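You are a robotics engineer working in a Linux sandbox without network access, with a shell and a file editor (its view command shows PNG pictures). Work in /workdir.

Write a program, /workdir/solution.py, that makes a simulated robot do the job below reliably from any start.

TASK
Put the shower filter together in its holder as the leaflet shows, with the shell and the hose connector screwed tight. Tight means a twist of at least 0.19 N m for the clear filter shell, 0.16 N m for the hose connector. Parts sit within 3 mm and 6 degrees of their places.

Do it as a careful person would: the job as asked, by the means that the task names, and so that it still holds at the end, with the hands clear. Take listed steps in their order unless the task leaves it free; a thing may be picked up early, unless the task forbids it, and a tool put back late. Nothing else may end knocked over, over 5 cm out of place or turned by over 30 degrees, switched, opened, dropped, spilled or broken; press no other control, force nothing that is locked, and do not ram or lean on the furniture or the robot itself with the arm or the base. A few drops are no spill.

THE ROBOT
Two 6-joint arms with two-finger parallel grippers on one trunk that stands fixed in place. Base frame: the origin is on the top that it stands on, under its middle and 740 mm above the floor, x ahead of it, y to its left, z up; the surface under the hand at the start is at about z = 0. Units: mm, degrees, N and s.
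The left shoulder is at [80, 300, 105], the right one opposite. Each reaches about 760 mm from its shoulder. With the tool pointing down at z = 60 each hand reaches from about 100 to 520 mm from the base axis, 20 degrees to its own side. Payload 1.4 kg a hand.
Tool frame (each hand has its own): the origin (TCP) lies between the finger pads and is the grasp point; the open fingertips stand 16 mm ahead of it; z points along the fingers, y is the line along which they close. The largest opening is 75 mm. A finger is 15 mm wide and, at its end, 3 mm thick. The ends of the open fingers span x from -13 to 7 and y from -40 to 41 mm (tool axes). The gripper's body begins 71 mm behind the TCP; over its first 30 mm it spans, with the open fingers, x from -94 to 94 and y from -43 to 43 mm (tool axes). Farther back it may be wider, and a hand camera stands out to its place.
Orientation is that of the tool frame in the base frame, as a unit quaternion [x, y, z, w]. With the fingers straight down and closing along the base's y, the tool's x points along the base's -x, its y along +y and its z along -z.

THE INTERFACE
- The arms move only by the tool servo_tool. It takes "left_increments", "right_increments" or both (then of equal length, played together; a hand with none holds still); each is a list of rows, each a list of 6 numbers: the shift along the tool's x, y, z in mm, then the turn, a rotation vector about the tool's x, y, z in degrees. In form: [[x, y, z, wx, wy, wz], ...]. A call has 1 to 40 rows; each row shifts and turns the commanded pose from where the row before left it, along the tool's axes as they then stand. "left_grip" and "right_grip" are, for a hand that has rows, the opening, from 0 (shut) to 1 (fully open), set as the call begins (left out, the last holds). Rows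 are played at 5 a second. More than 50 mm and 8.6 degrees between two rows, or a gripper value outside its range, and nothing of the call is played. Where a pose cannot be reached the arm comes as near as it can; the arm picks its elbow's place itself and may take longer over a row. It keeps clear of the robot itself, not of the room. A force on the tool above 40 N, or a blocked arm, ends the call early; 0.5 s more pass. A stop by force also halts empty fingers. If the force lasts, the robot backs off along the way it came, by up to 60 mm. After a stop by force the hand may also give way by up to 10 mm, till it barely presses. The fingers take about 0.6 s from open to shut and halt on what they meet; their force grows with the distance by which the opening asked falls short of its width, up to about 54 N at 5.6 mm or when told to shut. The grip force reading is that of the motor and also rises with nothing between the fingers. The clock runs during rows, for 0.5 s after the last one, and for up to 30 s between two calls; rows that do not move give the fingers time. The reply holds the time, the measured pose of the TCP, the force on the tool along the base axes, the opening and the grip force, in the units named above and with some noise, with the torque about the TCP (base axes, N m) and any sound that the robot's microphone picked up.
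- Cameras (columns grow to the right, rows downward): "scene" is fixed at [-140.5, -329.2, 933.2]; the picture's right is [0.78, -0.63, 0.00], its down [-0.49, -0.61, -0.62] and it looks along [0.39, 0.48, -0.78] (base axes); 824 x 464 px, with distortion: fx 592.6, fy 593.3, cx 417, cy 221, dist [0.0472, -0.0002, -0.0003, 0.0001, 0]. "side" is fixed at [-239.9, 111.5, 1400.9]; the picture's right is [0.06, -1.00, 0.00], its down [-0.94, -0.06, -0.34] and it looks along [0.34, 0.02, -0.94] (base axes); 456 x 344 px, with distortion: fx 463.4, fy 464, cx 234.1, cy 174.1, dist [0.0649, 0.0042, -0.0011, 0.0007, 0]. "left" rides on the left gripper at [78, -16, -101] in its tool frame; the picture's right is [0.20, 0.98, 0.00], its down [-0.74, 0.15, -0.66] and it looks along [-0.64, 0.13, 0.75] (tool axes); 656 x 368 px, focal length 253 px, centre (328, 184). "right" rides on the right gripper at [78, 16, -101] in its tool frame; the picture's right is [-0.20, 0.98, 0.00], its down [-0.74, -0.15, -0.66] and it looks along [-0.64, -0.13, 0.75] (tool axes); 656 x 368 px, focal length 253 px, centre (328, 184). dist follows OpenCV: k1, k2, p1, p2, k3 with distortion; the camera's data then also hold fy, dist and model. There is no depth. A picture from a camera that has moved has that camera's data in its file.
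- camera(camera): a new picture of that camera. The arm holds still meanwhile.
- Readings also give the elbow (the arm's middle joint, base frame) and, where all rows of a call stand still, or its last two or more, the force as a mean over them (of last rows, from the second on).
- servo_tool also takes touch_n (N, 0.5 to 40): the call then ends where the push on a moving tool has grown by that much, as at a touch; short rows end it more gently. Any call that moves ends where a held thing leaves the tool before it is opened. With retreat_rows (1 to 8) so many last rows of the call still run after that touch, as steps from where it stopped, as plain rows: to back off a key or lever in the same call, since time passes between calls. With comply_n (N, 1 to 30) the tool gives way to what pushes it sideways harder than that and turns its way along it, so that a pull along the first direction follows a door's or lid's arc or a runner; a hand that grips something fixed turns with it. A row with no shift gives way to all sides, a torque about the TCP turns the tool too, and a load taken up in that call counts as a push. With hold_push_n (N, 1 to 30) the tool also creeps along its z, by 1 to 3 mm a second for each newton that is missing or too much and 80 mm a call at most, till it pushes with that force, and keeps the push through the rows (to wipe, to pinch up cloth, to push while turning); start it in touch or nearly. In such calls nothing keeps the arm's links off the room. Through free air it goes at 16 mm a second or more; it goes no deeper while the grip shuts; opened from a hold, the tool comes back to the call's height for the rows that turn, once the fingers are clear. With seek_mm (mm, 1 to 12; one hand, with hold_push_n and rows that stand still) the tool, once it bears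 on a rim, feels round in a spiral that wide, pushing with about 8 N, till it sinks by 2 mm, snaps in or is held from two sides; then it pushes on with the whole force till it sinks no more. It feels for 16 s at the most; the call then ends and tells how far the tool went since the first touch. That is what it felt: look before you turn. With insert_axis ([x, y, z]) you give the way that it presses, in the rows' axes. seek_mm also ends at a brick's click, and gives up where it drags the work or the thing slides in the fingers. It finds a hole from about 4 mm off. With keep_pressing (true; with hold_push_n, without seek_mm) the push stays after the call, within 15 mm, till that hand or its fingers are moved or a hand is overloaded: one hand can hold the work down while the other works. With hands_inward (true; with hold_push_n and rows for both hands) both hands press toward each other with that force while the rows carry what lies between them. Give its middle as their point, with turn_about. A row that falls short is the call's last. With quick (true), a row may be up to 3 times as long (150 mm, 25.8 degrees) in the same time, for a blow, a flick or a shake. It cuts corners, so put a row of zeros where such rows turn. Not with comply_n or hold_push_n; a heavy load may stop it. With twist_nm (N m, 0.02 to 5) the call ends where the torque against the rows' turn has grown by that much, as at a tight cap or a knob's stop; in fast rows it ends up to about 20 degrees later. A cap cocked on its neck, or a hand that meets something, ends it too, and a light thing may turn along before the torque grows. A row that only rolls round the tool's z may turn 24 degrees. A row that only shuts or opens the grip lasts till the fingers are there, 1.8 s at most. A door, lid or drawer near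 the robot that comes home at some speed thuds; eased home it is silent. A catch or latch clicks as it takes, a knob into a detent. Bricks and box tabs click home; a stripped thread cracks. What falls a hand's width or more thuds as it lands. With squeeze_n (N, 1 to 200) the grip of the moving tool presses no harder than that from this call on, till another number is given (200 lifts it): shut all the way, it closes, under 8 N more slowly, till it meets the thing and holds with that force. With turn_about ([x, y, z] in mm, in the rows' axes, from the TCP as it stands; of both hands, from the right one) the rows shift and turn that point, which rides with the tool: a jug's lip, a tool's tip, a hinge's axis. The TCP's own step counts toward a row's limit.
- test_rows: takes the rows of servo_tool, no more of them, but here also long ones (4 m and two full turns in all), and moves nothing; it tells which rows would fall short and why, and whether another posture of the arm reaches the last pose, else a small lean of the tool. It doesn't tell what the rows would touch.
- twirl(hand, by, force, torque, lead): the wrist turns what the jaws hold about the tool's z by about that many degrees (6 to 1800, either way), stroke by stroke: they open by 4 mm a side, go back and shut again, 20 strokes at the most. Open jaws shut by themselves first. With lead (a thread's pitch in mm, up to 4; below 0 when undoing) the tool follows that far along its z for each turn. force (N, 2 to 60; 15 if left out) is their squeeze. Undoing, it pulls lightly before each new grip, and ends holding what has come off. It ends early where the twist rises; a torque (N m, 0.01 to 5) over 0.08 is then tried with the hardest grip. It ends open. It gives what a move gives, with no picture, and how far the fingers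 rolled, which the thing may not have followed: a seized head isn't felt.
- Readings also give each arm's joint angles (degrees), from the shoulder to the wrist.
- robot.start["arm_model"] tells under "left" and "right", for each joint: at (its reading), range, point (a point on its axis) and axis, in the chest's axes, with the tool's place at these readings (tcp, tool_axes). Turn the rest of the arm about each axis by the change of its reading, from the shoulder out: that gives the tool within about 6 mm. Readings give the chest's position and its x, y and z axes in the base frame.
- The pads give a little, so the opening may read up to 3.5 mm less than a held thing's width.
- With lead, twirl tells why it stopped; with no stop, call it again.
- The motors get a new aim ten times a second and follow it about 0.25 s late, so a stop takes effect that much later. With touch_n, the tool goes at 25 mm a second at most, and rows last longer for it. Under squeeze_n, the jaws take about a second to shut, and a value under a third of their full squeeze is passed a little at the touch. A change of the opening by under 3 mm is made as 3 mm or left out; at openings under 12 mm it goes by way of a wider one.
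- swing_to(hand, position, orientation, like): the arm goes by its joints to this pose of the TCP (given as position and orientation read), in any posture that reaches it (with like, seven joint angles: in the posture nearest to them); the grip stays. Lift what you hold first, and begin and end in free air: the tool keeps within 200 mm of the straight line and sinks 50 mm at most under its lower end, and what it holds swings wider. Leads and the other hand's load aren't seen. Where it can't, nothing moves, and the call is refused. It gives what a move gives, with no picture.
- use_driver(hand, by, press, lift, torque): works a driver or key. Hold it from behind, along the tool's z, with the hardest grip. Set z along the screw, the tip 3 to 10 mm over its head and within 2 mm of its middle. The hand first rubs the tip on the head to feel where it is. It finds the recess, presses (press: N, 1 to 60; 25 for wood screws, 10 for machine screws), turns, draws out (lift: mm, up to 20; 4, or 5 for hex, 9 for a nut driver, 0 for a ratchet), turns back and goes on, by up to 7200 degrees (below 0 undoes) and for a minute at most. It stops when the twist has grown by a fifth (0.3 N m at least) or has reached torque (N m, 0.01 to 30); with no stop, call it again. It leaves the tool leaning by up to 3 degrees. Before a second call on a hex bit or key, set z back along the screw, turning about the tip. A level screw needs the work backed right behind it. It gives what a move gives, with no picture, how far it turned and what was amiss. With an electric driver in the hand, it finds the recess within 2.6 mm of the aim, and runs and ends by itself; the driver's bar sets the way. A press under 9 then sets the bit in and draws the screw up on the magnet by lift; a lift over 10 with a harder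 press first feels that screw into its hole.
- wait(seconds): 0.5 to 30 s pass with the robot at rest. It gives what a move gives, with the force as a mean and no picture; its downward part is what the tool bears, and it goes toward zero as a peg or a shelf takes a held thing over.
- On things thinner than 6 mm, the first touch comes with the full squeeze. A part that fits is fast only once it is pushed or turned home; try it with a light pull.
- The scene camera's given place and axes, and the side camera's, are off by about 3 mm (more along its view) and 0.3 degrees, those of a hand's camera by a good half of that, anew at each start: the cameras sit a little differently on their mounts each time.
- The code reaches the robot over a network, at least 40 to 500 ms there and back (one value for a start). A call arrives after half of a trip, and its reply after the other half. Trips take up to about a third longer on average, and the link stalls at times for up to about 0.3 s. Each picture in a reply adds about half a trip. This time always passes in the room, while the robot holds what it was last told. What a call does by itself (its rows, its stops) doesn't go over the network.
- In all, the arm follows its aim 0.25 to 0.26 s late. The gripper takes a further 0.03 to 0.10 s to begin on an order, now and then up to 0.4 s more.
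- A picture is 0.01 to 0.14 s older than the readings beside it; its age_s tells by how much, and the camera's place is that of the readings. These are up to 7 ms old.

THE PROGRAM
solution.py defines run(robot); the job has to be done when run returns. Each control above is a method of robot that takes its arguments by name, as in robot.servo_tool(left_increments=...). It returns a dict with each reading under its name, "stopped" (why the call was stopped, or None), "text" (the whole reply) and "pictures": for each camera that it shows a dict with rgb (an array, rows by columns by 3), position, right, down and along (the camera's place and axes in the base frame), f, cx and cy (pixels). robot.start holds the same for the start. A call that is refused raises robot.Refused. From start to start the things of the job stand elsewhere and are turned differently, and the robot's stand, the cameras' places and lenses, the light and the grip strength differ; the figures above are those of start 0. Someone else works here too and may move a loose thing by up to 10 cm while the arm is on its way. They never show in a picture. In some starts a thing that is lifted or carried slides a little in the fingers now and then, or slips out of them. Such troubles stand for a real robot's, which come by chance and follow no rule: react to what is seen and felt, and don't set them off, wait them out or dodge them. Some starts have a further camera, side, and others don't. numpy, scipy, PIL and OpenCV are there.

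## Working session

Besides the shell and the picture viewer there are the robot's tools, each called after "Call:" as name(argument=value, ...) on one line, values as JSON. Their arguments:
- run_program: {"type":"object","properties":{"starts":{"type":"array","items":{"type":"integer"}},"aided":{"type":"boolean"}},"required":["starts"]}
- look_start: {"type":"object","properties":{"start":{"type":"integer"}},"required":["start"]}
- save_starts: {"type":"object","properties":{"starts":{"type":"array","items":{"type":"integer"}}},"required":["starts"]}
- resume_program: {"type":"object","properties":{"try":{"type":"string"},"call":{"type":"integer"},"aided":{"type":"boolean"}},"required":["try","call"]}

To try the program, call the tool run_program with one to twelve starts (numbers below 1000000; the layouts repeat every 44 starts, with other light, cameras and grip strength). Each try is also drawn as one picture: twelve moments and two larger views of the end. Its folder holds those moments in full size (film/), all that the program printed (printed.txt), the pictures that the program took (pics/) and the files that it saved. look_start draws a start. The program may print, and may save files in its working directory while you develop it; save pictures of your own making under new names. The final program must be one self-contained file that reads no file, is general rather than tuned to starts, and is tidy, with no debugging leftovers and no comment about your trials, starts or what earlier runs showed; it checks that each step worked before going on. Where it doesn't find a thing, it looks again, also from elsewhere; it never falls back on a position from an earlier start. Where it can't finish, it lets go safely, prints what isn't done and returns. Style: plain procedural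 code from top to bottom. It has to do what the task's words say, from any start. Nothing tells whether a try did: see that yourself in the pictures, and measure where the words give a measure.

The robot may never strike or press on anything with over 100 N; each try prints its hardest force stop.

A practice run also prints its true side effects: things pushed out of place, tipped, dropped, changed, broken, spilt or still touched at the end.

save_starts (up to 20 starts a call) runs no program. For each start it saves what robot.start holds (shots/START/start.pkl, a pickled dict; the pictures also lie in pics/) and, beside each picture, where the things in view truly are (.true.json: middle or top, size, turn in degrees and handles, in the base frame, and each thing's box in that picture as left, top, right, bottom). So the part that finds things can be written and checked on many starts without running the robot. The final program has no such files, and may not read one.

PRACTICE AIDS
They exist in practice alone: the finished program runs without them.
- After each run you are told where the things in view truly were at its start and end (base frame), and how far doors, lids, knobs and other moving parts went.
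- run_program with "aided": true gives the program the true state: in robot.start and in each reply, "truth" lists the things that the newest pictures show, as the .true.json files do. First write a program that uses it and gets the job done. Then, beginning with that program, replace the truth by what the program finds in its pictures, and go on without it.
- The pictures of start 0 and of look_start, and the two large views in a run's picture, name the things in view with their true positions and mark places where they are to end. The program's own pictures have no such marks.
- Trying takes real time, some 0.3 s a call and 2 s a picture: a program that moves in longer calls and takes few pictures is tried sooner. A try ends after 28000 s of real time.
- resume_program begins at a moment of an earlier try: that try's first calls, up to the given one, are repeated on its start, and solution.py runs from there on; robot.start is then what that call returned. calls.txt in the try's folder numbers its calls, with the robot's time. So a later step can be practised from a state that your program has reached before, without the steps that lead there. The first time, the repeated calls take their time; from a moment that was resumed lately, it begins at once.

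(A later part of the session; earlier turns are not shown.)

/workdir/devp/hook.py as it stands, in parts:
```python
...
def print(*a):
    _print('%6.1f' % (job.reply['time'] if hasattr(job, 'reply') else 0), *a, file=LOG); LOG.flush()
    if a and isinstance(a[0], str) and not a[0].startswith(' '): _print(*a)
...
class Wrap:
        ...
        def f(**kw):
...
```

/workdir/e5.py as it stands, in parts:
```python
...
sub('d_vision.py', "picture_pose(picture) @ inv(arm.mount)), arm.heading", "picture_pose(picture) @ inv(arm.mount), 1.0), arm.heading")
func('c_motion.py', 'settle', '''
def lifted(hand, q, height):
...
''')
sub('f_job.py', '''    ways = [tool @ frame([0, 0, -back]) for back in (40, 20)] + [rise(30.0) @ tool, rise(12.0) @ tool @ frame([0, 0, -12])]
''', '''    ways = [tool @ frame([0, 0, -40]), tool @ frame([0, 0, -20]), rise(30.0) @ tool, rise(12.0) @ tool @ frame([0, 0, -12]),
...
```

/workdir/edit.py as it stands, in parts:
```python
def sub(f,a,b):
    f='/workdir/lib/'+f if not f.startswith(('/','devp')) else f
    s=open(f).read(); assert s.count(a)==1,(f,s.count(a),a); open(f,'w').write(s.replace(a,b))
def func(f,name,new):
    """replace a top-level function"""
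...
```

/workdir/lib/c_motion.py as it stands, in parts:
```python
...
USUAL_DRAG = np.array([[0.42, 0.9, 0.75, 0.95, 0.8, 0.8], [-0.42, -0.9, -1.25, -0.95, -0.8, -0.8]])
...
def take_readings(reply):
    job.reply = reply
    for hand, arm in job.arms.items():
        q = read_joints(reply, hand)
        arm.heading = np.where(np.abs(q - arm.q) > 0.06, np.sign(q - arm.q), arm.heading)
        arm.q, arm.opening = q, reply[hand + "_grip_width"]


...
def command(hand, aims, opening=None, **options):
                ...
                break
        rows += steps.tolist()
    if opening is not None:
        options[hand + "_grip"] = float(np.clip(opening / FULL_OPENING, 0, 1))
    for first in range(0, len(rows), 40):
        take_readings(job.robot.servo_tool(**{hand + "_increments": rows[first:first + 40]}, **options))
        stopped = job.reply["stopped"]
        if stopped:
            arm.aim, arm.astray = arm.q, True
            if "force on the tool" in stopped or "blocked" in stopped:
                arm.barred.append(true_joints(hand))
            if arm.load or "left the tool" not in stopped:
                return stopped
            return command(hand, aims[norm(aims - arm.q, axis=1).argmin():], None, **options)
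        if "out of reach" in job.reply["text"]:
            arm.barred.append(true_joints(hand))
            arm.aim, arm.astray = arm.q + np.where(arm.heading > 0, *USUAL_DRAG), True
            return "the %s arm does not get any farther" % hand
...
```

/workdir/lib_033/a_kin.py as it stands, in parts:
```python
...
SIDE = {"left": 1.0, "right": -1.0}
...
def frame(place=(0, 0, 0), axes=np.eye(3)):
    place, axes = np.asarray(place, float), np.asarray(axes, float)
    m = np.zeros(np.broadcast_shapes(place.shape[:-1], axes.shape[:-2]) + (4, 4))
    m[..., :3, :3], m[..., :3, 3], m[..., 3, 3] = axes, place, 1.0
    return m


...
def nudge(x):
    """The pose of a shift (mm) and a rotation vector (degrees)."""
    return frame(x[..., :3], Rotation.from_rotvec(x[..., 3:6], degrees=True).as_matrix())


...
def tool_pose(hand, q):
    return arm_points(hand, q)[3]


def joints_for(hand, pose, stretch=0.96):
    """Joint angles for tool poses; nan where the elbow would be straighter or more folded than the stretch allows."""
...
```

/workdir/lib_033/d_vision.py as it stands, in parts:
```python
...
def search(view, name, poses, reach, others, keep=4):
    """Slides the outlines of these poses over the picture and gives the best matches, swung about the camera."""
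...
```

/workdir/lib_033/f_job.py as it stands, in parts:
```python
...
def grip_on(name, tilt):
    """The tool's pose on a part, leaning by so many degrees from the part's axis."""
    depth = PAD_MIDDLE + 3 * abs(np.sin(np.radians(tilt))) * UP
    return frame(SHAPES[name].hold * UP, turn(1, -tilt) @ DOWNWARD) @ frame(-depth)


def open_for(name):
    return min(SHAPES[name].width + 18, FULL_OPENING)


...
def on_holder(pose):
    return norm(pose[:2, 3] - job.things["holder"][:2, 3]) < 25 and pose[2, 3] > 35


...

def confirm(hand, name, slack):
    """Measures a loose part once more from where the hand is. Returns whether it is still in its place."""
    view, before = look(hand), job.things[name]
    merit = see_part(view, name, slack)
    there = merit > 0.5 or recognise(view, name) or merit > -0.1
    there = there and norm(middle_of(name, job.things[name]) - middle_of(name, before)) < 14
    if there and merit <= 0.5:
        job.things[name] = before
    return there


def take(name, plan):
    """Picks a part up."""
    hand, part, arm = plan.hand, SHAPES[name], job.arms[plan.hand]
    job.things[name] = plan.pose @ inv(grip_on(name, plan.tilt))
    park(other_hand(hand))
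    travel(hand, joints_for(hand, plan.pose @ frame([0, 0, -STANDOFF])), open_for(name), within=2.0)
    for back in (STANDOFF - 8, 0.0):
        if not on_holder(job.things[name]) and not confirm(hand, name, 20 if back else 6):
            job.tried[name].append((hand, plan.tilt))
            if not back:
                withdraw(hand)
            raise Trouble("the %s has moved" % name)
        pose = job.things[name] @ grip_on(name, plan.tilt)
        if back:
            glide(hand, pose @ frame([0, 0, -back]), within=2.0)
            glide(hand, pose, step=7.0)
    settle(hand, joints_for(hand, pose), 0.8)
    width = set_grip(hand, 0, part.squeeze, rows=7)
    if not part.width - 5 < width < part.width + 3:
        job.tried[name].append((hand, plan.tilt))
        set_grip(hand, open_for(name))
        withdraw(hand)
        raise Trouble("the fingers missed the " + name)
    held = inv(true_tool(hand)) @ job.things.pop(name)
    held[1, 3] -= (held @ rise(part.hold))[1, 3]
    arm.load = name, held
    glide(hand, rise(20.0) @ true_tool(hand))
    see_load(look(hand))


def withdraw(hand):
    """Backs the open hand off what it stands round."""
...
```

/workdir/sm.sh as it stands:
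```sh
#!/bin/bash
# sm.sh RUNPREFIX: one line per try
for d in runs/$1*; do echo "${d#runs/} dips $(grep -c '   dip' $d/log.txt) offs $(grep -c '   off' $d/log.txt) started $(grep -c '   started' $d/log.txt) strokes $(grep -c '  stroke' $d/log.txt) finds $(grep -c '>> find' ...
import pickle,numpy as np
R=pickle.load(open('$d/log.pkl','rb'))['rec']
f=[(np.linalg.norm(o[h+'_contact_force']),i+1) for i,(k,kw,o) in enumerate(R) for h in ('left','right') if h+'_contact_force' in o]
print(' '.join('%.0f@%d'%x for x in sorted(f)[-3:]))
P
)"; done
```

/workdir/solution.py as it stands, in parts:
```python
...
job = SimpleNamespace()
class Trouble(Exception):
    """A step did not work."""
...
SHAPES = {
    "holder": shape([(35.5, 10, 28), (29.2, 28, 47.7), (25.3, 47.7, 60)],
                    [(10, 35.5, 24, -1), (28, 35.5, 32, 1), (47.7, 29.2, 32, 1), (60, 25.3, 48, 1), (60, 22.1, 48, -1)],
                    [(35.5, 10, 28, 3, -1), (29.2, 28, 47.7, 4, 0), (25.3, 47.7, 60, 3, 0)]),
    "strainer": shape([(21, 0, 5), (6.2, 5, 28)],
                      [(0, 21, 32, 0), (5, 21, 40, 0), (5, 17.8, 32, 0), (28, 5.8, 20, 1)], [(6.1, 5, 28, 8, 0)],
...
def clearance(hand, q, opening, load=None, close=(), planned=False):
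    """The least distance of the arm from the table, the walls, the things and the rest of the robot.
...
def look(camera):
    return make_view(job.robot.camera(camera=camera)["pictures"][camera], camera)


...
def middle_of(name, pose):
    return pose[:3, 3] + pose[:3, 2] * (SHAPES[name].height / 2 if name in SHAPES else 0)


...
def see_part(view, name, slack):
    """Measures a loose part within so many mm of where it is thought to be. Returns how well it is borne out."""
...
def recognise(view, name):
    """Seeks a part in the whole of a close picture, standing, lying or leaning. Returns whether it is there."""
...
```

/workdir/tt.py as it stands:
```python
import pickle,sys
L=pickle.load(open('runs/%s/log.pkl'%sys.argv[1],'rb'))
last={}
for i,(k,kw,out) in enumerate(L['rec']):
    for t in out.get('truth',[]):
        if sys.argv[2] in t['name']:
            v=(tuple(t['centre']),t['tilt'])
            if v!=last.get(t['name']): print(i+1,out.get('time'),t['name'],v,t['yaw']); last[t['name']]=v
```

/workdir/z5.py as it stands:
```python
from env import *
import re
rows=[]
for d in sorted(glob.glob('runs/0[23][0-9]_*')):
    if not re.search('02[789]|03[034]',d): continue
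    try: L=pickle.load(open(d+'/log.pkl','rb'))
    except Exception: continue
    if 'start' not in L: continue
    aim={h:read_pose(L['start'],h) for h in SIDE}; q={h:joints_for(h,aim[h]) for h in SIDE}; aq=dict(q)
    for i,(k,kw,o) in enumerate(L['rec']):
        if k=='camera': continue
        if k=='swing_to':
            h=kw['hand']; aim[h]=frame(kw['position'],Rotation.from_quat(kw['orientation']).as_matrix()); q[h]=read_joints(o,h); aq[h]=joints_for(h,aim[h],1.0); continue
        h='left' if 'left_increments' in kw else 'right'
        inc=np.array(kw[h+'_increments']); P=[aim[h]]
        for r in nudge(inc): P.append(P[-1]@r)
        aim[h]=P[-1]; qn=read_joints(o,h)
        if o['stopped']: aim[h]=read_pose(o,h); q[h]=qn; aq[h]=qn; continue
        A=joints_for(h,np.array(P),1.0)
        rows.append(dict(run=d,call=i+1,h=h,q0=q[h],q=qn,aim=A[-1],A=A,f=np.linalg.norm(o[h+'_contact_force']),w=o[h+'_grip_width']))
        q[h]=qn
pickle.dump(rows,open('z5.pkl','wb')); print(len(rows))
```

```bash
cd /workdir && sed -i "s/aq=dict(q)/aq=dict(q); seg={h:0 for h in SIDE}/; s/h=kw\['hand'\]; aim/h=kw['hand']; seg[h]=i; aim/; s/if o\['stopped'\]: aim/if o['stopped']: seg[h]=-1; aim/; s/rows.append(dict(run=d,/rows.append(dict(seg=seg[h],run=d,/" z5.py && OMP_NUM_THREADS=1 python3 z5.py && cat > z7.py <<'E'
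from env import *
import collections
R=pickle.load(open('z5.pkl','rb'))
G=collections.defaultdict(list)
for r in R:
    if r['f']<3.5 and np.isfinite(r['A']).all() and len(r['A'])>4 and r['seg']>=0: G[r['run'],r['h'],r['seg']].append(r)
out=collections.defaultdict(list)
for key,rs in G.items():
    if len(rs)<25: continue
    h=key[1]
    Q=np.array([r['q'] for r in rs]); A=np.array([r['aim'] for r in rs]); last=np.array([r['A'][-4]-r['A'][-5] for r in rs]); mv=np.array([r['q']-r['q0'] for r in rs])
    s=np.sign(last); m=(np.abs(last)>0.3)&(s*mv>1)
    us=np.where(s>0,*USUAL_DRAG)
    P=tool_pose(h,A)
    def res(x):
        D=frame([300,150*SIDE[h],100])@nudge(x[:6])@frame([-300,-150*SIDE[h],-100])
        return np.r_[np.nan_to_num(joints_for(h,D@P,1.0)-Q-us*x[6])[m],0.02*x[:3],0.1*x[3:6]]
    x0=np.r_[np.zeros(6),1]; f=least_squares(res,x0,loss='soft_l1',f_scale=0.5)
    out[key[2]==0].append(np.r_[f.x,np.sqrt((res(x0)**2).mean()),np.sqrt((res(f.x)**2).mean())])
    if '2315' in key[0]: print(key,len(rs),out[key[2]==0][-1].round(2))
for k,v in out.items(): print('from start' if k else 'after swing_to',len(v),'mean',np.mean(v,0).round(2),'sd',np.std(v,0).round(2))
E
OMP_NUM_THREADS=1 python3 z7.py
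```

```text
17577
('runs/034_start2315', 'left', 0) 85 [-1.15  1.41 -1.21  0.15  0.29  0.01  0.95  0.61  0.53]
('runs/034_start2315', 'right', 0) 100 [-0.17  0.53 -0.25  0.07  0.04  0.17  1.01  0.39  0.38]
from start 86 mean [-0.08 -0.28  0.06 -0.03 -0.01  0.01  0.96  0.43  0.37] sd [0.9  1.5  0.96 0.21 0.16 0.1  0.06 0.16 0.08]
after swing_to 44 mean [-0.18  0.04  0.08  0.02 -0.02  0.13  1.    0.38  0.3 ] sd [2.3  1.48 1.37 0.29 0.22 0.25 0.1  0.15 0.09]
```

```bash
cd /workdir && cat > z8.py <<'E'
from env import *
import collections
R=pickle.load(open('z5.pkl','rb'))
R=[r for r in R if r['f']<3.5 and np.isfinite(r['A']).all() and len(r['A'])>3 and r['seg']>=0]
Q=np.array([r['q'] for r in R]); lead=np.array([r['aim']-r['q'] for r in R]); last=np.array([r['A'][-4]-r['A'][-5 if len(r['A'])>4 else 0] for r in R]); mv=np.array([r['q']-r['q0'] for r in R])
for lo in range(-60,50,8):
    b=(Q[:,2]>=lo)&(Q[:,2]<lo+8)
    line='%4d n=%4d '%(lo,b.sum())
    for j in (1,2,3):
        for s in (1,-1):
            m=b&(s*last[:,j]>0.3)&(s*mv[:,j]>0.5)
            line+=' | %d%+d %3d %5.2f %4.2f'%(j,s,m.sum(),lead[m,j].mean(),lead[m,j].std()) if m.sum() else ' |                   '
    print(line)
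c=collections.defaultdict(list)
for r,l in zip(R,lead):
    if r['q'][2]<-24: c[r['run'],r['h']].append(np.r_[r['q'][:3],l[1:4]])
for k,v in c.items():
    if len(v)>8: print(k,len(v),np.mean(v,0).round(1))
E
OMP_NUM_THREADS=1 python3 z8.py
```

```text
 -60 n=  12  | 1+1   4  1.08 0.83 |                    | 2+1   1 -1.76 0.00 | 2-1   2 -0.96 2.00 | 3+1   2  0.70 0.15 | 3-1   2 -0.75 0.95
 -52 n=  16  | 1+1   5  1.38 0.50 |                    |                    | 2-1   3 -2.14 0.91 | 3+1   3  0.55 0.29 | 3-1   5 -0.25 0.38
 -44 n=  39  | 1+1   9  0.97 0.59 |                    | 2+1   2  0.67 0.33 | 2-1   6 -1.35 0.96 | 3+1   7  0.72 0.79 | 3-1  11 -0.44 0.52
 -36 n= 871  | 1+1  64  1.16 0.48 | 1-1  10 -1.42 0.32 | 2+1  16  0.21 0.88 | 2-1  53 -1.27 0.74 | 3+1 101  0.76 0.52 | 3-1  61 -0.59 0.47
 -28 n=1041  | 1+1 177  1.11 0.48 | 1-1  24 -1.57 0.53 | 2+1  40  0.63 0.61 | 2-1 142 -1.14 0.90 | 3+1 190  0.57 0.62 | 3-1 102 -0.73 0.52
 -20 n=2237  | 1+1 309  1.01 0.55 | 1-1  75 -1.44 0.38 | 2+1 116  0.83 0.51 | 2-1 251 -0.93 0.91 | 3+1 383  0.61 0.49 | 3-1 265 -0.89 0.52
 -12 n=3108  | 1+1 382  0.86 0.51 | 1-1 677 -0.55 0.49 | 2+1 303  0.71 0.53 | 2-1 455 -1.11 0.53 | 3+1 603  0.82 0.52 | 3-1 365 -0.73 0.59
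  -4 n=2102  | 1+1 306  0.97 0.33 | 1-1 184 -1.26 0.34 | 2+1 336  0.77 0.37 | 2-1 199 -1.24 0.42 | 3+1 344  0.74 0.30 | 3-1 393 -0.85 0.44
   4 n=1622  | 1+1 260  0.91 0.31 | 1-1 169 -1.14 0.40 | 2+1 352  0.79 0.39 | 2-1 119 -1.21 0.59 | 3+1 241  0.73 0.31 | 3-1 382 -0.90 0.32
  12 n= 972  | 1+1 224  0.85 0.31 | 1-1 140 -1.10 0.33 | 2+1 309  0.74 0.44 | 2-1 100 -1.15 0.54 | 3+1 136  0.85 0.35 | 3-1 328 -0.86 0.33
  20 n= 808  | 1+1 208  0.81 0.30 | 1-1 181 -0.95 0.36 | 2+1 315  0.72 0.37 | 2-1 116 -1.17 0.47 | 3+1 143  0.79 0.41 | 3-1 347 -0.82 0.32
  28 n= 798  | 1+1 206  0.68 0.32 | 1-1 160 -0.77 0.36 | 2+1 328  0.78 0.35 | 2-1  85 -1.22 0.48 | 3+1 118  0.76 0.33 | 3-1 352 -0.83 0.35
  36 n= 554  | 1+1 145  0.66 0.35 | 1-1 120 -0.67 0.40 | 2+1 205  0.74 0.37 | 2-1  74 -1.25 0.39 | 3+1  71  0.81 0.42 | 3-1 229 -0.87 0.41
  44 n= 321  | 1+1  75  0.52 0.33 | 1-1  98 -0.63 0.43 | 2+1 140  0.80 0.30 | 2-1  41 -1.25 0.23 | 3+1  46  0.82 0.37 | 3-1 148 -1.01 0.53
('runs/027_start24', 'right') 14 [ 62.1  24.2 -29.3   0.5  -0.7   0.1]
('runs/027_start25', 'left') 12 [-70.5  48.3 -38.5   1.2  -0.7   0. ]
('runs/027_start26', 'left') 70 [-54.6  24.1 -26.5   0.6  -0.5  -0.2]
('runs/028_start27', 'right') 115 [ 55.9  34.9 -31.3   0.1  -0.1  -0.4]
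('runs/028_start30', 'right') 17 [ 63.8  24.1 -30.1   0.3  -0.4  -0.6]
('runs/028_start32', 'right') 74 [ 54.8  31.7 -27.4  -0.2  -0.   -0.4]
('runs/028_start35', 'right') 32 [ 63.9  30.8 -30.7   0.3  -0.7  -0.3]
('runs/029_start0', 'left') 25 [-67.2  40.8 -25.3   0.4  -0.4   0.2]
('runs/029_start39', 'right') 19 [ 55.7  37.7 -49.7   0.4  -1.    0.4]
('runs/029_start41', 'right') 91 [ 56.4  33.6 -31.   -0.1   0.1  -0.2]
('runs/029_start43', 'right') 95 [ 60.7  23.9 -28.1   0.1  -0.6   2.3]
('runs/029_start8', 'left') 51 [-52.8  25.2 -27.2   0.8  -0.9  -0. ]
('runs/030_start1202', 'right') 60 [ 55.   33.1 -30.    0.4  -0.6   0.2]
('runs/030_start1303', 'right') 123 [ 55.6  34.4 -31.5   0.4  -0.6   0.1]
('runs/030_start1707', 'right') 21 [ 78.1  50.6 -42.5   0.9   0.1  -0.1]
('runs/030_start1909', 'left') 13 [-54.2  27.1 -24.4   0.1  -0.5  -0.2]
('runs/030_start1909', 'right') 14 [ 35.9  42.  -30.   -0.1   1.8  -0.8]
('runs/030_start43', 'right') 70 [ 60.3  22.9 -27.1   0.3  -0.3   1.6]
('runs/033_start17', 'right') 20 [ 75.7  41.7 -25.6   0.6  -1.2   0.6]
('runs/033_start30', 'left') 15 [-72.3  37.7 -25.2  -0.1   0.3  -0.6]
('runs/033_start5', 'left') 27 [-47.8  43.2 -26.2   0.6   0.   -0.2]
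('runs/034_start1606', 'left') 20 [-55.1  28.2 -26.1  -0.2  -0.3   0.2]
('runs/034_start2012', 'right') 54 [ 55.   32.5 -28.7   0.3  -0.2  -0.3]
('runs/034_start2214', 'right') 137 [ 55.6  33.2 -30.6   0.2  -0.2   0. ]
('runs/034_start2315', 'right') 114 [ 55.4  34.9 -30.5  -0.   -0.2   0.1]
('runs/034_start2315', 'left') 16 [-56.3  44.4 -27.9   1.5  -2.6   0.6]
('runs/034_start2517', 'left') 12 [-42.8  39.2 -26.8   0.9  -0.7   0.1]
('runs/034_start8', 'left') 47 [-58.2  24.1 -26.2   0.4   0.9  -0.7]
```

```bash
cd /workdir && cat > z9.py <<'E'
from env import *
R=pickle.load(open('z5.pkl','rb'))
for r in R:
    if sys.argv[1] in r['run'] and r['h']==sys.argv[2] and int(sys.argv[3])<=r['call']<=int(sys.argv[4]):
        P,M=tool_pose(r['h'],r['aim']),tool_pose(r['h'],r['q'])
        print(r['call'],r['seg'],len(r['A'])-1,r['q'].round(0),(r['aim']-r['q']).round(1),np.sign((r['A'][-4]-r['A'][-5 if len(r['A'])>4 else 0]).round(1)).astype(int),(P-M)[:3,3].round(1),round(r['f']))
E
python3 z9.py 034_start2315 left 200 510 | cut -c1-170 | grep -v "^4[5-7][0-9]"; python3 - <<'E'
import pickle
L=pickle.load(open('/workdir/runs/034_start2315/log.pkl','rb'))
print(L['rec'][445][2]['text'])
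E
```

```text
440 0 25 [-18.  17.  -3. -14. -34.  21.] [-0.2  1.4 -1.5 -0.2 -0.8  1.1] [-1  1  1 -1 -1  1] [ 6.  -5.7  0.1] 1
442 0 25 [ 43. -23.  -8. -12.   2.  -4.] [ 0.5 -0.8 -0.8 -0.2  0.5  0. ] [ 1 -1 -1  1  1 -1] [-3.9  0.8  7.5] 2
446 0 36 [-57.  42. -28. -44.   3.   2.] [ 0.9  0.2 -2.1  0.1  0.8 -0.7] [ 0 -1  1 -1  0  0] [13.2 -0.1 10.8] 3
447 0 4 [-57.  42. -28. -45.   3.   2.] [ 1.1  2.2 -3.3  1.1  1.4 -1.3] [ 1  1 -1  1  1 -1] [16.4  2.7 -2.1] 1
448 0 7 [-57.  42. -27. -46.   5.   2.] [ 0.5  1.6 -2.4  0.2  1.6 -0.1] [ 0  1  0 -1  1  0] [12.4 -1.1 -0.2] 1
449 0 7 [-57.  42. -26. -47.   7.   2.] [ 0.4  1.4 -2.1  0.3  1.5  0. ] [ 0  1  0 -1  1  0] [10.1 -1.1 -0.3] 1
481 0 22 [-51.  -3.   1. -29.  12.  14.] [ 0.7 -0.3 -0.6  0.5  1.9  0.3] [ 1 -1  1  1  1  1] [6.4 7.1 5.3] 3
483 0 9 [-52.  -5.  12. -39.  13.  14.] [ 0.2 -0.7 -0.5 -1.6  1.5 -1.5] [ 0 -1  1 -1  1 -1] [ 9.  -0.5 10. ] 3
484 0 7 [-52.  -5.  12. -39.  13.  14.] [ 0.4  0.8 -1.6 -1.8  0.7 -0.6] [ 0  0  0 -1  0  0] [11.8 -6.4  8.2] 1
485 0 7 [-52.  -5.  12. -39.  13.  14.] [ 0.6  0.9 -1.6 -1.4  1.5 -0.5] [ 0  0  0 -1  1  0] [13.3 -3.6  8. ] 2
487 -1 8 [-51.  -5.  11. -39.  13.  14.] [ 0.3  0.8 -1.1 -0.3  0.4 -0.4] [0 0 0 0 0 0] [ 6.  -2.1  2.7] 2
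489 487 21 [-17.  19.  -6. -14. -33.  20.] [ 0.2  1.2  0.2 -0.5 -1.3  0.2] [ 0  1  1 -1 -1  0] [ 1.9 -2.3 -4.7] 1
491 487 25 [ 43. -23. -10. -12.   3.  -4.] [ 0.9 -0.2 -1.2  0.6  0.3 -1.2] [ 1 -1 -1  1  1 -1] [-5.8  1.7  5.7] 2
499 487 18 [ 59.  -7.  39. -14.  -6.  17.] [ 0.2  0.7  0.9 -0.9 -1.1  1. ] [ 1  1  1 -1 -1  1] [ 2.3 -2.8 -4.3] 1
500 487 4 [ 59.  -8.  40. -14.  -6.  17.] [-0.4 -0.7  0.8 -0.1 -0.8  1.1] [-1 -1  1  1 -1  1] [ 1.7 -4.8 -0.5] 1
502 487 27 [-18.  18.  -5. -13. -34.  20.] [-0.2  1.1  0.5 -0.4 -1.2  0. ] [ 0  1  1 -1 -1  0] [-1.  -3.8 -5.4] 2
504 487 25 [ 43. -23.  -9. -12.   2.  -4.] [ 1.2 -0.5 -1.   0.3  0.3 -1.2] [ 1 -1 -1  0  1 -1] [-6.7  2.9  6.7] 1
510 487 21 [65. 15. 31. -7. -9. 10.] [ 0.3  0.8  0.7  0.6 -0.9  0.8] [ 1  1  1  1 -1  1] [ 0.4 -5.4  0.7] 0
time: 969.4
left_position: [354.3, -145.4, 72.6]
left_orientation: [0.444, 0.856, -0.108, 0.243]
left_contact_force: [1.2, -2.2, 0.6]
left_mean force: [1.53, -1.94, 0.44]
left_ft_torque: [0.02, 0.04, -0.01]
left_grip_width: 47.9
left_finger_force: 0.0
left_joint angles: [57.4, 42.0, 0.0, 61.6, 45.6, 93.2, 1.7]
left_elbow: [166.0, 133.9, 301.0]
right_position: [221.3, -467.2, 322.2]
right_orientation: [0.328, 0.869, -0.168, 0.331]
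right_contact_force: [0.9, -0.7, 2.0]
right_mean force: [0.83, 0.05, 1.34]
right_ft_torque: [0.0, -0.04, 0.01]
right_grip_width: 74.8
right_finger_force: 0.1
right_joint angles: [-43.3, -22.4, 0.0, 81.4, 77.5, 93.0, -3.1]
right_elbow: [2.0, -245.0, 349.0]
left joints allow a turn about the tool's z of: [120.0, -120.0]
chest position: [-0.2, 0.0, 105.0]
chest axes: [[1.0, 0.0, 0.0], [0.0, 1.0, 0.0], [0.0, 0.0, 1.0]]
```

```bash
cd /workdir && cat > z10.py <<'E'
from env import *
import collections
R=pickle.load(open('z5.pkl','rb'))
ST={}
for d in {r['run'] for r in R}:
    L=pickle.load(open(d+'/log.pkl','rb'))
    ST[d]=[(i+1,'left' if 'left_increments' in kw or kw.get('hand')=='left' else 'right',k) for i,(k,kw,o) in enumerate(L['rec']) if o.get('stopped') or k=='swing_to']
G=collections.defaultdict(list)
for r in R:
    if r['f']<3.5 and np.isfinite(r['A']).all() and len(r['A'])>4 and r['seg']>=0:
        n=sum(1 for c,h,k in ST[r['run']] if h!=r['h'] and r['seg']<c<r['call'])
        G[r['run'],r['h'],r['seg'],n].append(r)
out=collections.defaultdict(list)
for key,rs in G.items():
    if len(rs)<12: continue
    h=key[1]
    Q=np.array([r['q'] for r in rs]); A=np.array([r['aim'] for r in rs]); last=np.array([r['A'][-4]-r['A'][-5] for r in rs]); mv=np.array([r['q']-r['q0'] for r in rs])
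    s=np.sign(last); m=(np.abs(last)>0.3)&(s*mv>1)
    us=np.where(s>0,*USUAL_DRAG)
    P=tool_pose(h,A); c=np.array([222,460*SIDE[h],320])
    def res(x):
        D=frame(c)@nudge(x[:6])@frame(-c)
        return np.r_[np.nan_to_num(joints_for(h,D@P,1.0)-Q-us)[m],0.01*x[:3],0.05*x[3:6]]
    x0=np.zeros(6); f=least_squares(res,x0,loss='soft_l1',f_scale=0.5)
    out[key[3]>0].append(np.r_[f.x,np.sqrt((res(x0)**2).mean()),np.sqrt((res(f.x)**2).mean())])
    if key[3]>0: print(key,len(rs),out[True][-1].round(2))
for k,v in out.items(): print('other hand stopped since' if k else 'no stop of other hand',len(v),'mean',np.mean(v,0).round(2),'sd',np.std(v,0).round(2))
E
OMP_NUM_THREADS=1 python3 z10.py | tail -40
```

```text
('runs/027_start26', 'left', 0, 8) 58 [ 0.41 -3.92  1.33  0.08  0.93 -1.06  0.66  0.46]
('runs/028_start27', 'left', 0, 12) 61 [ 0.48 -0.14  1.2  -0.26 -0.88  0.07  0.59  0.51]
('runs/028_start32', 'left', 0, 8) 79 [ 3.08 -1.98  5.14  0.34  0.09 -0.15  0.94  0.34]
('runs/029_start39', 'right', 0, 2) 30 [ 0.73 -0.37 -2.1   0.07  0.07  0.04  0.44  0.31]
('runs/029_start40', 'left', 0, 2) 55 [-3.57 -1.92  3.03  0.31  0.94 -0.18  0.63  0.23]
('runs/029_start41', 'left', 0, 8) 106 [ 0.5  -0.94 -0.63 -0.65  0.61 -1.06  0.67  0.28]
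('runs/029_start8', 'left', 0, 2) 41 [-0.89  1.22  3.13  0.2   0.33 -0.24  0.33  0.27]
('runs/030_start1202', 'left', 0, 6) 66 [ 0.38 -4.5   4.   -0.    0.79 -0.39  1.03  0.39]
('runs/030_start1303', 'left', 191, 2) 20 [ 0.66 -2.54 -0.95 -0.71 -0.81 -0.01  0.72  0.23]
('runs/030_start1303', 'right', 215, 2) 48 [ 4.75  0.45  0.21 -0.36 -0.39  1.49  1.02  0.55]
('runs/030_start1303', 'left', 248, 12) 60 [ 1.13  0.36  3.27 -0.34  0.2   0.09  0.94  0.46]
('runs/030_start1404', 'left', 0, 2) 39 [-1.62 -2.27 -2.63 -1.16  0.28  0.08  0.61  0.17]
('runs/030_start1505', 'left', 0, 2) 70 [-0.61 -2.85 -1.62 -0.59  0.37 -0.54  0.48  0.2 ]
('runs/030_start1909', 'right', 0, 2) 99 [ 4.8  -0.54  0.82  0.2  -0.53  0.16  0.91  0.38]
('runs/033_start30', 'left', 0, 2) 13 [ 2.59  1.88 -0.23  0.68 -0.22 -0.35  0.7   0.13]
('runs/033_start30', 'right', 367, 2) 39 [ 3.24 -0.87 -3.    0.01  0.14  0.83  0.66  0.35]
('runs/033_start5', 'right', 0, 8) 41 [ 1.25 -6.56  4.12 -1.37  0.06 -0.    1.73  0.42]
('runs/033_start5', 'right', 0, 12) 38 [ 1.86 -9.25  0.03 -1.36  0.42  0.14  1.43  0.22]
('runs/033_start5', 'left', 434, 2) 62 [ 3.94  0.23 -0.44 -0.16 -0.57  0.07  0.78  0.33]
('runs/034_start2012', 'left', 0, 6) 60 [-0.58  1.14  0.17 -0.04 -0.04 -0.13  0.41  0.3 ]
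('runs/034_start2214', 'left', 0, 16) 108 [ 3.08 -3.13  2.68 -0.31 -0.3  -1.3   0.63  0.39]
('runs/034_start2315', 'left', 0, 14) 29 [-2.23  1.   -2.89  0.14  1.4  -0.35  1.    0.22]
('runs/034_start2416', 'left', 0, 2) 43 [-1.42  0.54 -0.6   0.64  1.16 -0.22  0.32  0.14]
('runs/034_start2517', 'left', 0, 2) 76 [ 1.25 -0.72 -0.04 -0.33  0.34 -0.53  0.41  0.31]
('runs/034_start8', 'left', 0, 6) 59 [ 1.   -3.34  0.65 -0.48  0.49 -0.88  0.87  0.38]
no stop of other hand 164 mean [-0.76 -0.71  0.85  0.02 -0.02  0.15  0.36  0.3 ] sd [2.78 3.1  2.25 0.32 0.25 0.64 0.1  0.09]
other hand stopped since 25 mean [ 0.97 -1.56  0.59 -0.22  0.2  -0.18  0.76  0.32] sd [2.08 2.55 2.24 0.53 0.58 0.57 0.32 0.11]
```

```bash
cd /workdir && cat > z11.py <<'E'
import pickle,glob,re,collections,numpy as np
W=collections.defaultdict(list)
for d in sorted(glob.glob('runs/0[23][0-9]_*')):
    if not re.search('02[789]|03[0-4]',d): continue
    try: R=pickle.load(open(d+'/log.pkl','rb'))['rec']
    except Exception: continue
    takes=[(int(m.group(2)),m.group(1)) for m in re.finditer(r">> take \['(\w+)'\] call (\d+)",open(d+'/log.txt').read())]
    for n,(c,name) in enumerate(takes):
        end=takes[n+1][0] if n+1<len(takes) else len(R)
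        for i in range(c,min(end,len(R))):
            k,kw,o=R[i]
            h='left' if 'left_increments' in kw else 'right'
            if k=='servo_tool' and kw.get(h+'_grip')==0:
                lost=any('left the tool' in (x[2].get('stopped') or '') for x in R[i:min(end,i+45)])
                W[name].append((o[h+'_grip_width'],lost,d[5:],i+1)); break
for n,v in W.items():
    v.sort(); print(n,len(v),np.percentile([x[0] for x in v],[5,25,50,75,95]),'lost',sum(x[1] for x in v)); print('   ',v[:8],v[-3:])
E
python3 z11.py
```

```text
strainer 73 [11.2 11.4 11.5 11.6 11.7] lost 3
    [(0.0, False, '033_start30', 414), (0.0, True, '033_start30', 365), (11.1, False, '033_start5', 380), (11.2, False, '033_start30', 427), (11.2, False, '033_start30', 456), (11.3, False, '029_start0', 50), (11.3, False, '029_start39', 53), (11.3, False, '029_start41', 85)] [(11.7, False, '033_start17', 424), (11.7, False, '033_start17', 446), (11.7, False, '034_start2012', 52)]
core 70 [24.6 24.8 25.1 25.3 25.4] lost 4
    [(24.4, False, '033_start5', 503), (24.5, False, '033_start30', 526), (24.6, False, '028_start33', 88), (24.6, False, '029_start43', 88), (24.6, False, '030_start1303', 131), (24.6, False, '030_start1707', 156), (24.6, False, '033_start17', 149), (24.6, False, '033_start42', 184)] [(25.4, False, '033_start17', 465), (25.4, False, '033_start17', 486), (25.4, False, '034_start1606', 90)]
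sleeve 76 [38.9  39.1  39.55 39.9  40.1 ] lost 8
    [(38.6, False, '033_start17', 198), (38.9, False, '028_start31', 120), (38.9, False, '030_start1606', 212), (38.9, False, '033_start5', 267), (38.9, True, '033_start5', 224), (38.9, True, '034_start1606', 140), (39.0, False, '027_start59', 166), (39.0, False, '030_start1505', 153)] [(40.2, False, '030_start1202', 166), (40.3, False, '030_start1909', 139), (40.3, True, '030_start1606', 144)]
shell 127 [57.1 57.3 57.6 57.9 58.1] lost 2
    [(56.9, False, '028_start27', 62), (56.9, False, '033_start17', 385), (57.0, False, '028_start35', 233), (57.0, False, '033_start30', 611), (57.0, False, '033_start42', 796), (57.1, False, '027_start20', 183), (57.1, False, '027_start25', 178), (57.1, False, '027_start25', 198)] [(58.1, False, '033_start17', 93), (58.1, False, '034_start2315', 192), (58.1, False, '034_start2517', 197)]
connector 108 [28.535 28.8   29.    29.1   29.3  ] lost 10
    [(0.0, False, '031_start2', 193), (0.0, False, '031_start2', 234), (17.7, False, '032_start2', 156), (26.5, True, '034_start2315', 478), (27.5, False, '031_start8', 169), (28.5, False, '030_start1808', 330), (28.6, False, '031_start8', 363), (28.7, False, '031_start13', 180)] [(29.3, False, '031_start13', 262), (29.4, False, '028_start29', 331), (29.4, False, '032_start2', 173)]
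```

```bash
cd /workdir && cat > z4.py <<'E'
from edit import *
func('c_motion.py','stay','''
def lose_aims():
    """A stop of either arm leaves the commanded poses of both unknown."""
    for arm in job.arms.values():
        arm.aim, arm.astray = arm.q, True


def stay(hand):
    """Makes the arm's present pose the commanded one."""
    arm, q = job.arms[hand], job.arms[hand].q
    try:
        take_readings(job.robot.swing_to(hand=hand, position=job.reply[hand + "_position"], like=job.reply[hand + "_joint angles"],
                                         orientation=job.reply[hand + "_orientation"]))
        lose_aims()
        arm.aim, arm.astray = q, False
    except job.robot.Refused:
        pass
''')
sub('c_motion.py','''            arm.aim, arm.astray = arm.q, True
            if "force on''','''            lose_aims()
            if "force on''')
func('f_job.py','confirm','''
def confirm(hand, name, slack):
    """Measures a loose part once more from where the hand is. Returns how far from its former place it is seen."""
    view, before = look(hand), job.things[name]
    merit = see_part(view, name, slack)
    if not (merit > 0.5 or recognise(view, name) or merit > -0.1):
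        return np.inf
    shift = norm(middle_of(name, job.things[name]) - middle_of(name, before))
    if shift < 14 and merit <= 0.5:
        job.things[name] = before
    return shift
''')
sub('f_job.py','''        if not on_holder(job.things[name]) and not confirm(hand, name, 20 if back else 6):
            job.tried[name].append((hand, plan.tilt))
            if not back:
                withdraw(hand)
            raise Trouble("the %s has moved" % name)
        pose = job.things[name] @ grip_on(name, plan.tilt)
''','''        shift = 0.0 if on_holder(job.things[name]) else confirm(hand, name, 20 if back else 6)
        pose = job.things[name] @ grip_on(name, plan.tilt)
        free = back and clearance(hand, joints_for(hand, pose), open_for(name), close=[name, "table"]) > 0
        if shift > (30 if free else 14):
            if moved in job.troubles:
                job.tried[name].append((hand, plan.tilt))
            if not back:
                withdraw(hand)
            raise Trouble(moved)
''')
sub('f_job.py','''    hand, part, arm = plan.hand, SHAPES[name], job.arms[plan.hand]
    job.things[name] = plan.pose''','''    hand, part, arm, moved = plan.hand, SHAPES[name], job.arms[plan.hand], "the %s has moved" % name
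    job.things[name] = plan.pose''')
sub('f_job.py','part.width - 5 < width < part.width + 3','part.width - 3.3 < width < part.width + 3')
E
python3 z4.py && python3 build.py devp/hook.py devp/wrap.py && python3 -c "import ast;ast.parse(open('solution.py').read())"; sed -n '/^def take(/,/^def withdraw/p' lib/f_job.py
```

```text
1991 lines
def take(name, plan):
    """Picks a part up."""
    hand, part, arm, moved = plan.hand, SHAPES[name], job.arms[plan.hand], "the %s has moved" % name
    job.things[name] = plan.pose @ inv(grip_on(name, plan.tilt))
    park(other_hand(hand))
    travel(hand, joints_for(hand, plan.pose @ frame([0, 0, -STANDOFF])), open_for(name), within=2.0)
    for back in (STANDOFF - 8, 0.0):
        shift = 0.0 if on_holder(job.things[name]) else confirm(hand, name, 20 if back else 6)
        pose = job.things[name] @ grip_on(name, plan.tilt)
        free = back and clearance(hand, joints_for(hand, pose), open_for(name), close=[name, "table"]) > 0
        if shift > (30 if free else 14):
            if moved in job.troubles:
                job.tried[name].append((hand, plan.tilt))
            if not back:
                withdraw(hand)
            raise Trouble(moved)
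        if back:
            glide(hand, pose @ frame([0, 0, -back]), within=2.0)
            glide(hand, pose, step=7.0)
    settle(hand, joints_for(hand, pose), 0.8)
    width = set_grip(hand, 0, part.squeeze, rows=7)
    if not part.width - 3.3 < width < part.width + 3:
        job.tried[name].append((hand, plan.tilt))
        set_grip(hand, open_for(name))
        withdraw(hand)
        raise Trouble("the fingers missed the " + name)
    held = inv(true_tool(hand)) @ job.things.pop(name)
    held[1, 3] -= (held @ rise(part.hold))[1, 3]
    arm.load = name, held
    glide(hand, rise(20.0) @ true_tool(hand))
    see_load(look(hand))


def withdraw(hand):
```

```bash
cd /workdir && cat > z4.py <<'E'
from edit import *
func('f_job.py','confirm','''
def confirm(hand, name, slack):
    """Measures a loose part once more from where the hand is. Returns how far off it is, which is inf if it is gone."""
    view, before = look(hand), job.things[name]
    merit = see_part(view, name, slack)
    there = merit > 0.5 or recognise(view, name) or merit > -0.1
    shift = norm(middle_of(name, job.things[name]) - middle_of(name, before))
    if merit > 0.5:
        return shift
    if there and shift < 14:
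        job.things[name] = before
        return 0.0
    return np.inf
''')
E
python3 z4.py && python3 build.py devp/hook.py devp/wrap.py && python3 -c "import ast;ast.parse(open('solution.py').read())"
```

```text
1993 lines
```

Call:
run_program(starts=[2315,2214,2618,2719,2820,2921,3022,3123], aided=true)

```text
start 2315: the program ran to its end; ended at 1286 s after 563 calls; force stops 0; side effects: none; picture: runs/035_start2315/film.png
truly, at the start (base frame, mm): filter strainer middle [251.0, -180.0, 14.0], turned 50.0 degrees; carbon core middle [233.0, 183.0, 38.0], turned -113.0 degrees; pleated sleeve middle [250.0, -48.0, 38.0], turned 142.0 degrees; clear filter shell middle [432.0, 32.0, 29.0], turned -19.0 degrees; hose connector middle [396.0, -88.0, 18.0], turned -139.0 degrees; leaflet middle [627.0, 107.0, 133.0], turned -83.0 degrees
truly, at the end (base frame, mm): filter strainer middle [301.0, 40.0, 64.0], turned 79.0 degrees; carbon core middle [301.0, 40.0, 93.0], turned -119.0 degrees; pleated sleeve middle [301.0, 42.0, 93.0], turned 151.0 degrees; clear filter shell middle [302.0, 40.0, 101.0], turned -40.0 degrees; hose connector middle [302.0, 40.0, 158.0], turned -90.0 degrees
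The filter is together and screwed tight.

start 2214: the program ran to its end; ended at 1122 s after 454 calls; force stops 0; side effects: none; picture: runs/035_start2214/film.png
truly, at the start (base frame, mm): filter strainer middle [269.0, -97.0, 14.0], turned -179.0 degrees; carbon core middle [424.0, -43.0, 38.0], turned -64.0 degrees; pleated sleeve middle [264.0, 190.0, 38.0], turned -59.0 degrees; clear filter shell middle [387.0, 95.0, 29.0], turned -99.0 degrees; hose connector middle [288.0, 123.0, 18.0], turned 98.0 degrees; leaflet middle [564.0, -54.0, 133.0], turned -91.0 degrees
truly, at the end (base frame, mm): filter strainer middle [302.0, 40.0, 64.0], turned -167.0 degrees; carbon core middle [302.0, 39.0, 93.0], turned -50.0 degrees; pleated sleeve middle [302.0, 39.0, 93.0], turned -80.0 degrees; clear filter shell middle [302.0, 40.0, 101.0], turned 139.0 degrees; hose connector middle [302.0, 40.0, 158.0], turned 166.0 degrees
The filter is together and screwed tight.

start 2618: the program ran to its end; ended at 1033 s after 435 calls; force stops 0; side effects: none; picture: runs/035_start2618/film.png
truly, at the start (base frame, mm): filter strainer middle [203.0, -232.0, 14.0], turned -28.0 degrees; carbon core middle [333.0, 180.0, 38.0], turned 69.0 degrees; pleated sleeve middle [342.0, -332.0, 38.0], turned -29.0 degrees; clear filter shell middle [189.0, 159.0, 29.0], turned 81.0 degrees; hose connector middle [371.0, -181.0, 18.0], turned 78.0 degrees; leaflet middle [619.0, -119.0, 133.0], turned -95.0 degrees
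truly, at the end (base frame, mm): filter strainer middle [301.0, -60.0, 64.0], turned -15.0 degrees; carbon core middle [301.0, -60.0, 93.0], turned 26.0 degrees; pleated sleeve middle [301.0, -61.0, 93.0], turned 22.0 degrees; clear filter shell middle [302.0, -60.0, 101.0], turned -34.0 degrees; hose connector middle [302.0, -60.0, 158.0], turned 124.0 degrees
Trouble: stopped in row 10 (right hand): the held thing left the tool; the commanded pose is now the measured one
The filter is together and screwed tight.

start 2719: the program ran to its end; ended at 1055 s after 398 calls; force stops 0; side effects: none; picture: runs/035_start2719/film.png
truly, at the start (base frame, mm): filter strainer middle [231.0, -6.0, 14.0], turned -73.0 degrees; carbon core middle [168.0, 73.0, 38.0], turned -116.0 degrees; pleated sleeve middle [233.0, -162.0, 38.0], turned 107.0 degrees; clear filter shell middle [335.0, 186.0, 29.0], turned 143.0 degrees; hose connector middle [269.0, -68.0, 18.0], turned 100.0 degrees; leaflet middle [571.0, -6.0, 133.0], turned -81.0 degrees
truly, at the end (base frame, mm): filter strainer middle [253.0, 90.0, 64.0], turned -66.0 degrees; carbon core middle [253.0, 90.0, 93.0], turned -105.0 degrees; pleated sleeve middle [254.0, 90.0, 93.0], turned 144.0 degrees; clear filter shell middle [252.0, 90.0, 101.0], turned 139.0 degrees; hose connector middle [252.0, 90.0, 158.0], turned 145.0 degrees
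The filter is together and screwed tight.

start 2820: the program ran to its end; ended at 1122 s after 422 calls; force stops 0; side effects: none; picture: runs/035_start2820/film.png
truly, at the start (base frame, mm): filter strainer middle [35.0, -95.0, 14.0], turned 144.0 degrees; carbon core middle [339.0, 107.0, 38.0], turned -159.0 degrees; pleated sleeve middle [146.0, -131.0, 38.0], turned 24.0 degrees; clear filter shell middle [433.0, -39.0, 29.0], turned -27.0 degrees; hose connector middle [290.0, -94.0, 18.0], turned -59.0 degrees; leaflet middle [622.0, 40.0, 133.0], turned -95.0 degrees
truly, at the end (base frame, mm): filter strainer middle [303.0, -11.0, 64.0], turned -158.0 degrees; carbon core middle [304.0, -11.0, 93.0], turned -168.0 degrees; pleated sleeve middle [303.0, -10.0, 93.0], turned 52.0 degrees; clear filter shell middle [302.0, -10.0, 101.0], turned -52.0 degrees; hose connector middle [302.0, -10.0, 158.0], turned -65.0 degrees
The filter is together and screwed tight.

start 2921: the program ran to its end; ended at 1102 s after 371 calls; force stops 0; side effects: none; picture: runs/035_start2921/film.png
truly, at the start (base frame, mm): filter strainer middle [371.0, -177.0, 14.0], turned -75.0 degrees; carbon core middle [416.0, 100.0, 38.0], turned -123.0 degrees; pleated sleeve middle [331.0, 56.0, 38.0], turned -60.0 degrees; clear filter shell middle [293.0, 188.0, 29.0], turned -106.0 degrees; hose connector middle [152.0, -141.0, 18.0], turned -148.0 degrees; leaflet middle [622.0, -22.0, 133.0], turned -81.0 degrees
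truly, at the end (base frame, mm): filter strainer middle [302.0, -60.0, 64.0], turned -45.0 degrees; carbon core middle [302.0, -61.0, 93.0], turned -150.0 degrees; pleated sleeve middle [302.0, -61.0, 93.0], turned -65.0 degrees; clear filter shell middle [302.0, -60.0, 101.0], turned 149.0 degrees; hose connector middle [302.0, -60.0, 158.0], turned -109.0 degrees
The filter is together and screwed tight.

start 3022: the program ran to its end; ended at 1022 s after 416 calls; force stops 0; side effects: none; picture: runs/035_start3022/film.png
truly, at the start (base frame, mm): filter strainer middle [332.0, -13.0, 14.0], turned 106.0 degrees; carbon core middle [141.0, 51.0, 38.0], turned 69.0 degrees; pleated sleeve middle [209.0, -191.0, 38.0], turned -43.0 degrees; clear filter shell middle [277.0, 270.0, 29.0], turned 138.0 degrees; hose connector middle [202.0, -86.0, 18.0], turned -101.0 degrees; leaflet middle [551.0, 42.0, 133.0], turned -97.0 degrees
truly, at the end (base frame, mm): pleated sleeve middle [253.0, 90.0, 93.0], turned -28.0 degrees; clear filter shell middle [252.0, 90.0, 101.0], turned 128.0 degrees; hose connector middle [252.0, 90.0, 158.0], turned -75.0 degrees
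Trouble: stopped in row 5 (left hand): the held thing left the tool; the commanded pose is now the measured one
The filter is together and screwed tight.

start 3123: the program ran to its end; ended at 1257 s after 519 calls; force stops 0; side effects: none; picture: runs/035_start3123/film.png
truly, at the start (base frame, mm): filter strainer middle [288.0, 137.0, 14.0], turned 82.0 degrees; carbon core middle [309.0, 332.0, 38.0], turned -131.0 degrees; pleated sleeve middle [229.0, -85.0, 38.0], turned 79.0 degrees; clear filter shell middle [269.0, 227.0, 29.0], turned -157.0 degrees; hose connector middle [337.0, -146.0, 18.0], turned -13.0 degrees; leaflet middle [548.0, 147.0, 133.0], turned -86.0 degrees
truly, at the end (base frame, mm): filter strainer middle [252.0, 40.0, 64.0], turned 40.0 degrees; pleated sleeve middle [253.0, 39.0, 93.0], turned 87.0 degrees; clear filter shell middle [252.0, 40.0, 101.0], turned -177.0 degrees; hose connector middle [252.0, 40.0, 158.0], turned 75.0 degrees
Trouble: stopped in row 8 (right hand): the held thing left the tool; the commanded pose is now the measured one
The filter is together and screwed tight.
```

```bash
cd /workdir && ./sm.sh 035; python3 tt.py 035_start3022 strainer | tail -2; python3 tt.py 035_start3022 core | tail -2; python3 tt.py 035_start3123 core | tail -2; for r in 035_start2618 035_start3022 035_start3123 034_start1606 030_start1606; do echo == $r; grep -B12 -m1 "Trouble: stopped" runs/$r/log.txt | grep -v "  fit \|STATE" | cut -c1-150; done
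```

```text
035_start2214 dips 10 offs 23 started 2 strokes 22 finds 0 takes 6 sounds 0 settle 3.7 4.4  Fmax 10@324 11@268 12@266
035_start2315 dips 13 offs 26 started 3 strokes 26 finds 0 takes 6 sounds 0 settle 4.0 6.7  Fmax 8@416 10@384 10@385
035_start2618 dips 11 offs 20 started 2 strokes 20 finds 1 takes 8 sounds 1 settle 3.2 4.9  Fmax 6@155 6@367 7@251
035_start2719 dips 11 offs 22 started 2 strokes 19 finds 0 takes 7 sounds 0 settle 3.3 3.5  Fmax 8@248 8@337 11@117
035_start2820 dips 10 offs 19 started 2 strokes 23 finds 0 takes 6 sounds 0 settle 4.3 4.7  Fmax 9@231 9@116 10@316
035_start2921 dips 10 offs 19 started 2 strokes 20 finds 0 takes 6 sounds 0 settle 4.3 4.6  Fmax 6@213 6@160 8@215
035_start3022 dips 10 offs 22 started 2 strokes 19 finds 1 takes 7 sounds 0 settle 4.5 5.6  Fmax 8@262 9@264 9@260
035_start3123 dips 14 offs 28 started 2 strokes 20 finds 1 takes 8 sounds 0 settle 4.6 5.1  Fmax 10@201 10@319 11@106
146 346.4 filter strainer ((253.0, 90.0, 65.0), 3) 18.0
147 347.9 filter strainer ((253.0, 90.0, 64.0), 0) 18.0
147 347.9 carbon core ((253.0, 90.0, 92.0), 0) 92.0
148 349.5 carbon core ((253.0, 90.0, 93.0), 0) 92.0
177 406.1 carbon core ((252.0, 39.0, 93.0), 1) 177.0
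179 409.4 carbon core ((252.0, 39.0, 93.0), 0) 177.0
== 035_start2618
 188.4    see_part strainer 0.71 0.53
 190.0    settle 0.3
 192.4    see_part strainer 0.44 0.29
 192.4    settle 0.9
 200.2   >> seat ['right'] call 71
 200.2   REPLY 72 stopped in row 10 (right hand): the held thing left the tool; the commanded pose is now the measured one ["right joints allow a turn
 203.1 Trouble: stopped in row 10 (right hand): the held thing left the tool; the commanded pose is now the measured one
== 035_start3022
 664.5    see_part connector 0.77 0.38
 666.2    settle 1.8
 670.8    see_part connector 0.65 0.3
 670.8    settle 2.0
 678.8   >> seat ['left'] call 287
 678.8   REPLY 288 stopped in row 5 (left hand): the held thing left the tool; the commanded pose is now the measured one ["left joints allow a turn a
 681.2 Trouble: stopped in row 5 (left hand): the held thing left the tool; the commanded pose is now the measured one
== 035_start3123
 784.2    see_part connector 0.61 0.5
 786.1    settle 3.2
 790.6    see_part connector 0.62 0.43
 792.4    settle 0.9
 800.5   >> seat ['right'] call 349
 800.5   REPLY 350 stopped in row 8 (right hand): the held thing left the tool; the commanded pose is now the measured one ["right joints allow a turn
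 803.5 Trouble: stopped in row 8 (right hand): the held thing left the tool; the commanded pose is now the measured one
== 034_start1606
 351.8    see_part sleeve 0.75 0.33
 353.9    settle 1.3
 356.5    see_part sleeve 0.68 0.25
 356.5    settle 1.3
 363.4   >> seat ['right'] call 142
 363.4   REPLY 143 stopped in row 7 (right hand): the held thing left the tool; the commanded pose is now the measured one ["right joints allow a turn
 366.4 Trouble: stopped in row 7 (right hand): the held thing left the tool; the commanded pose is now the measured one
== 030_start1606
 374.1    see_part sleeve 0.69 0.31
 376.1    settle 2.6
 383.3    see_part sleeve 0.62 0.27
 385.4    settle 1.6
 393.7   >> seat ['right'] call 146
 393.7   REPLY 147 stopped in row 7 (right hand): the held thing left the tool; the commanded pose is now the measured one ["right joints allow a turn
 396.9 Trouble: stopped in row 7 (right hand): the held thing left the tool; the commanded pose is now the measured one
```

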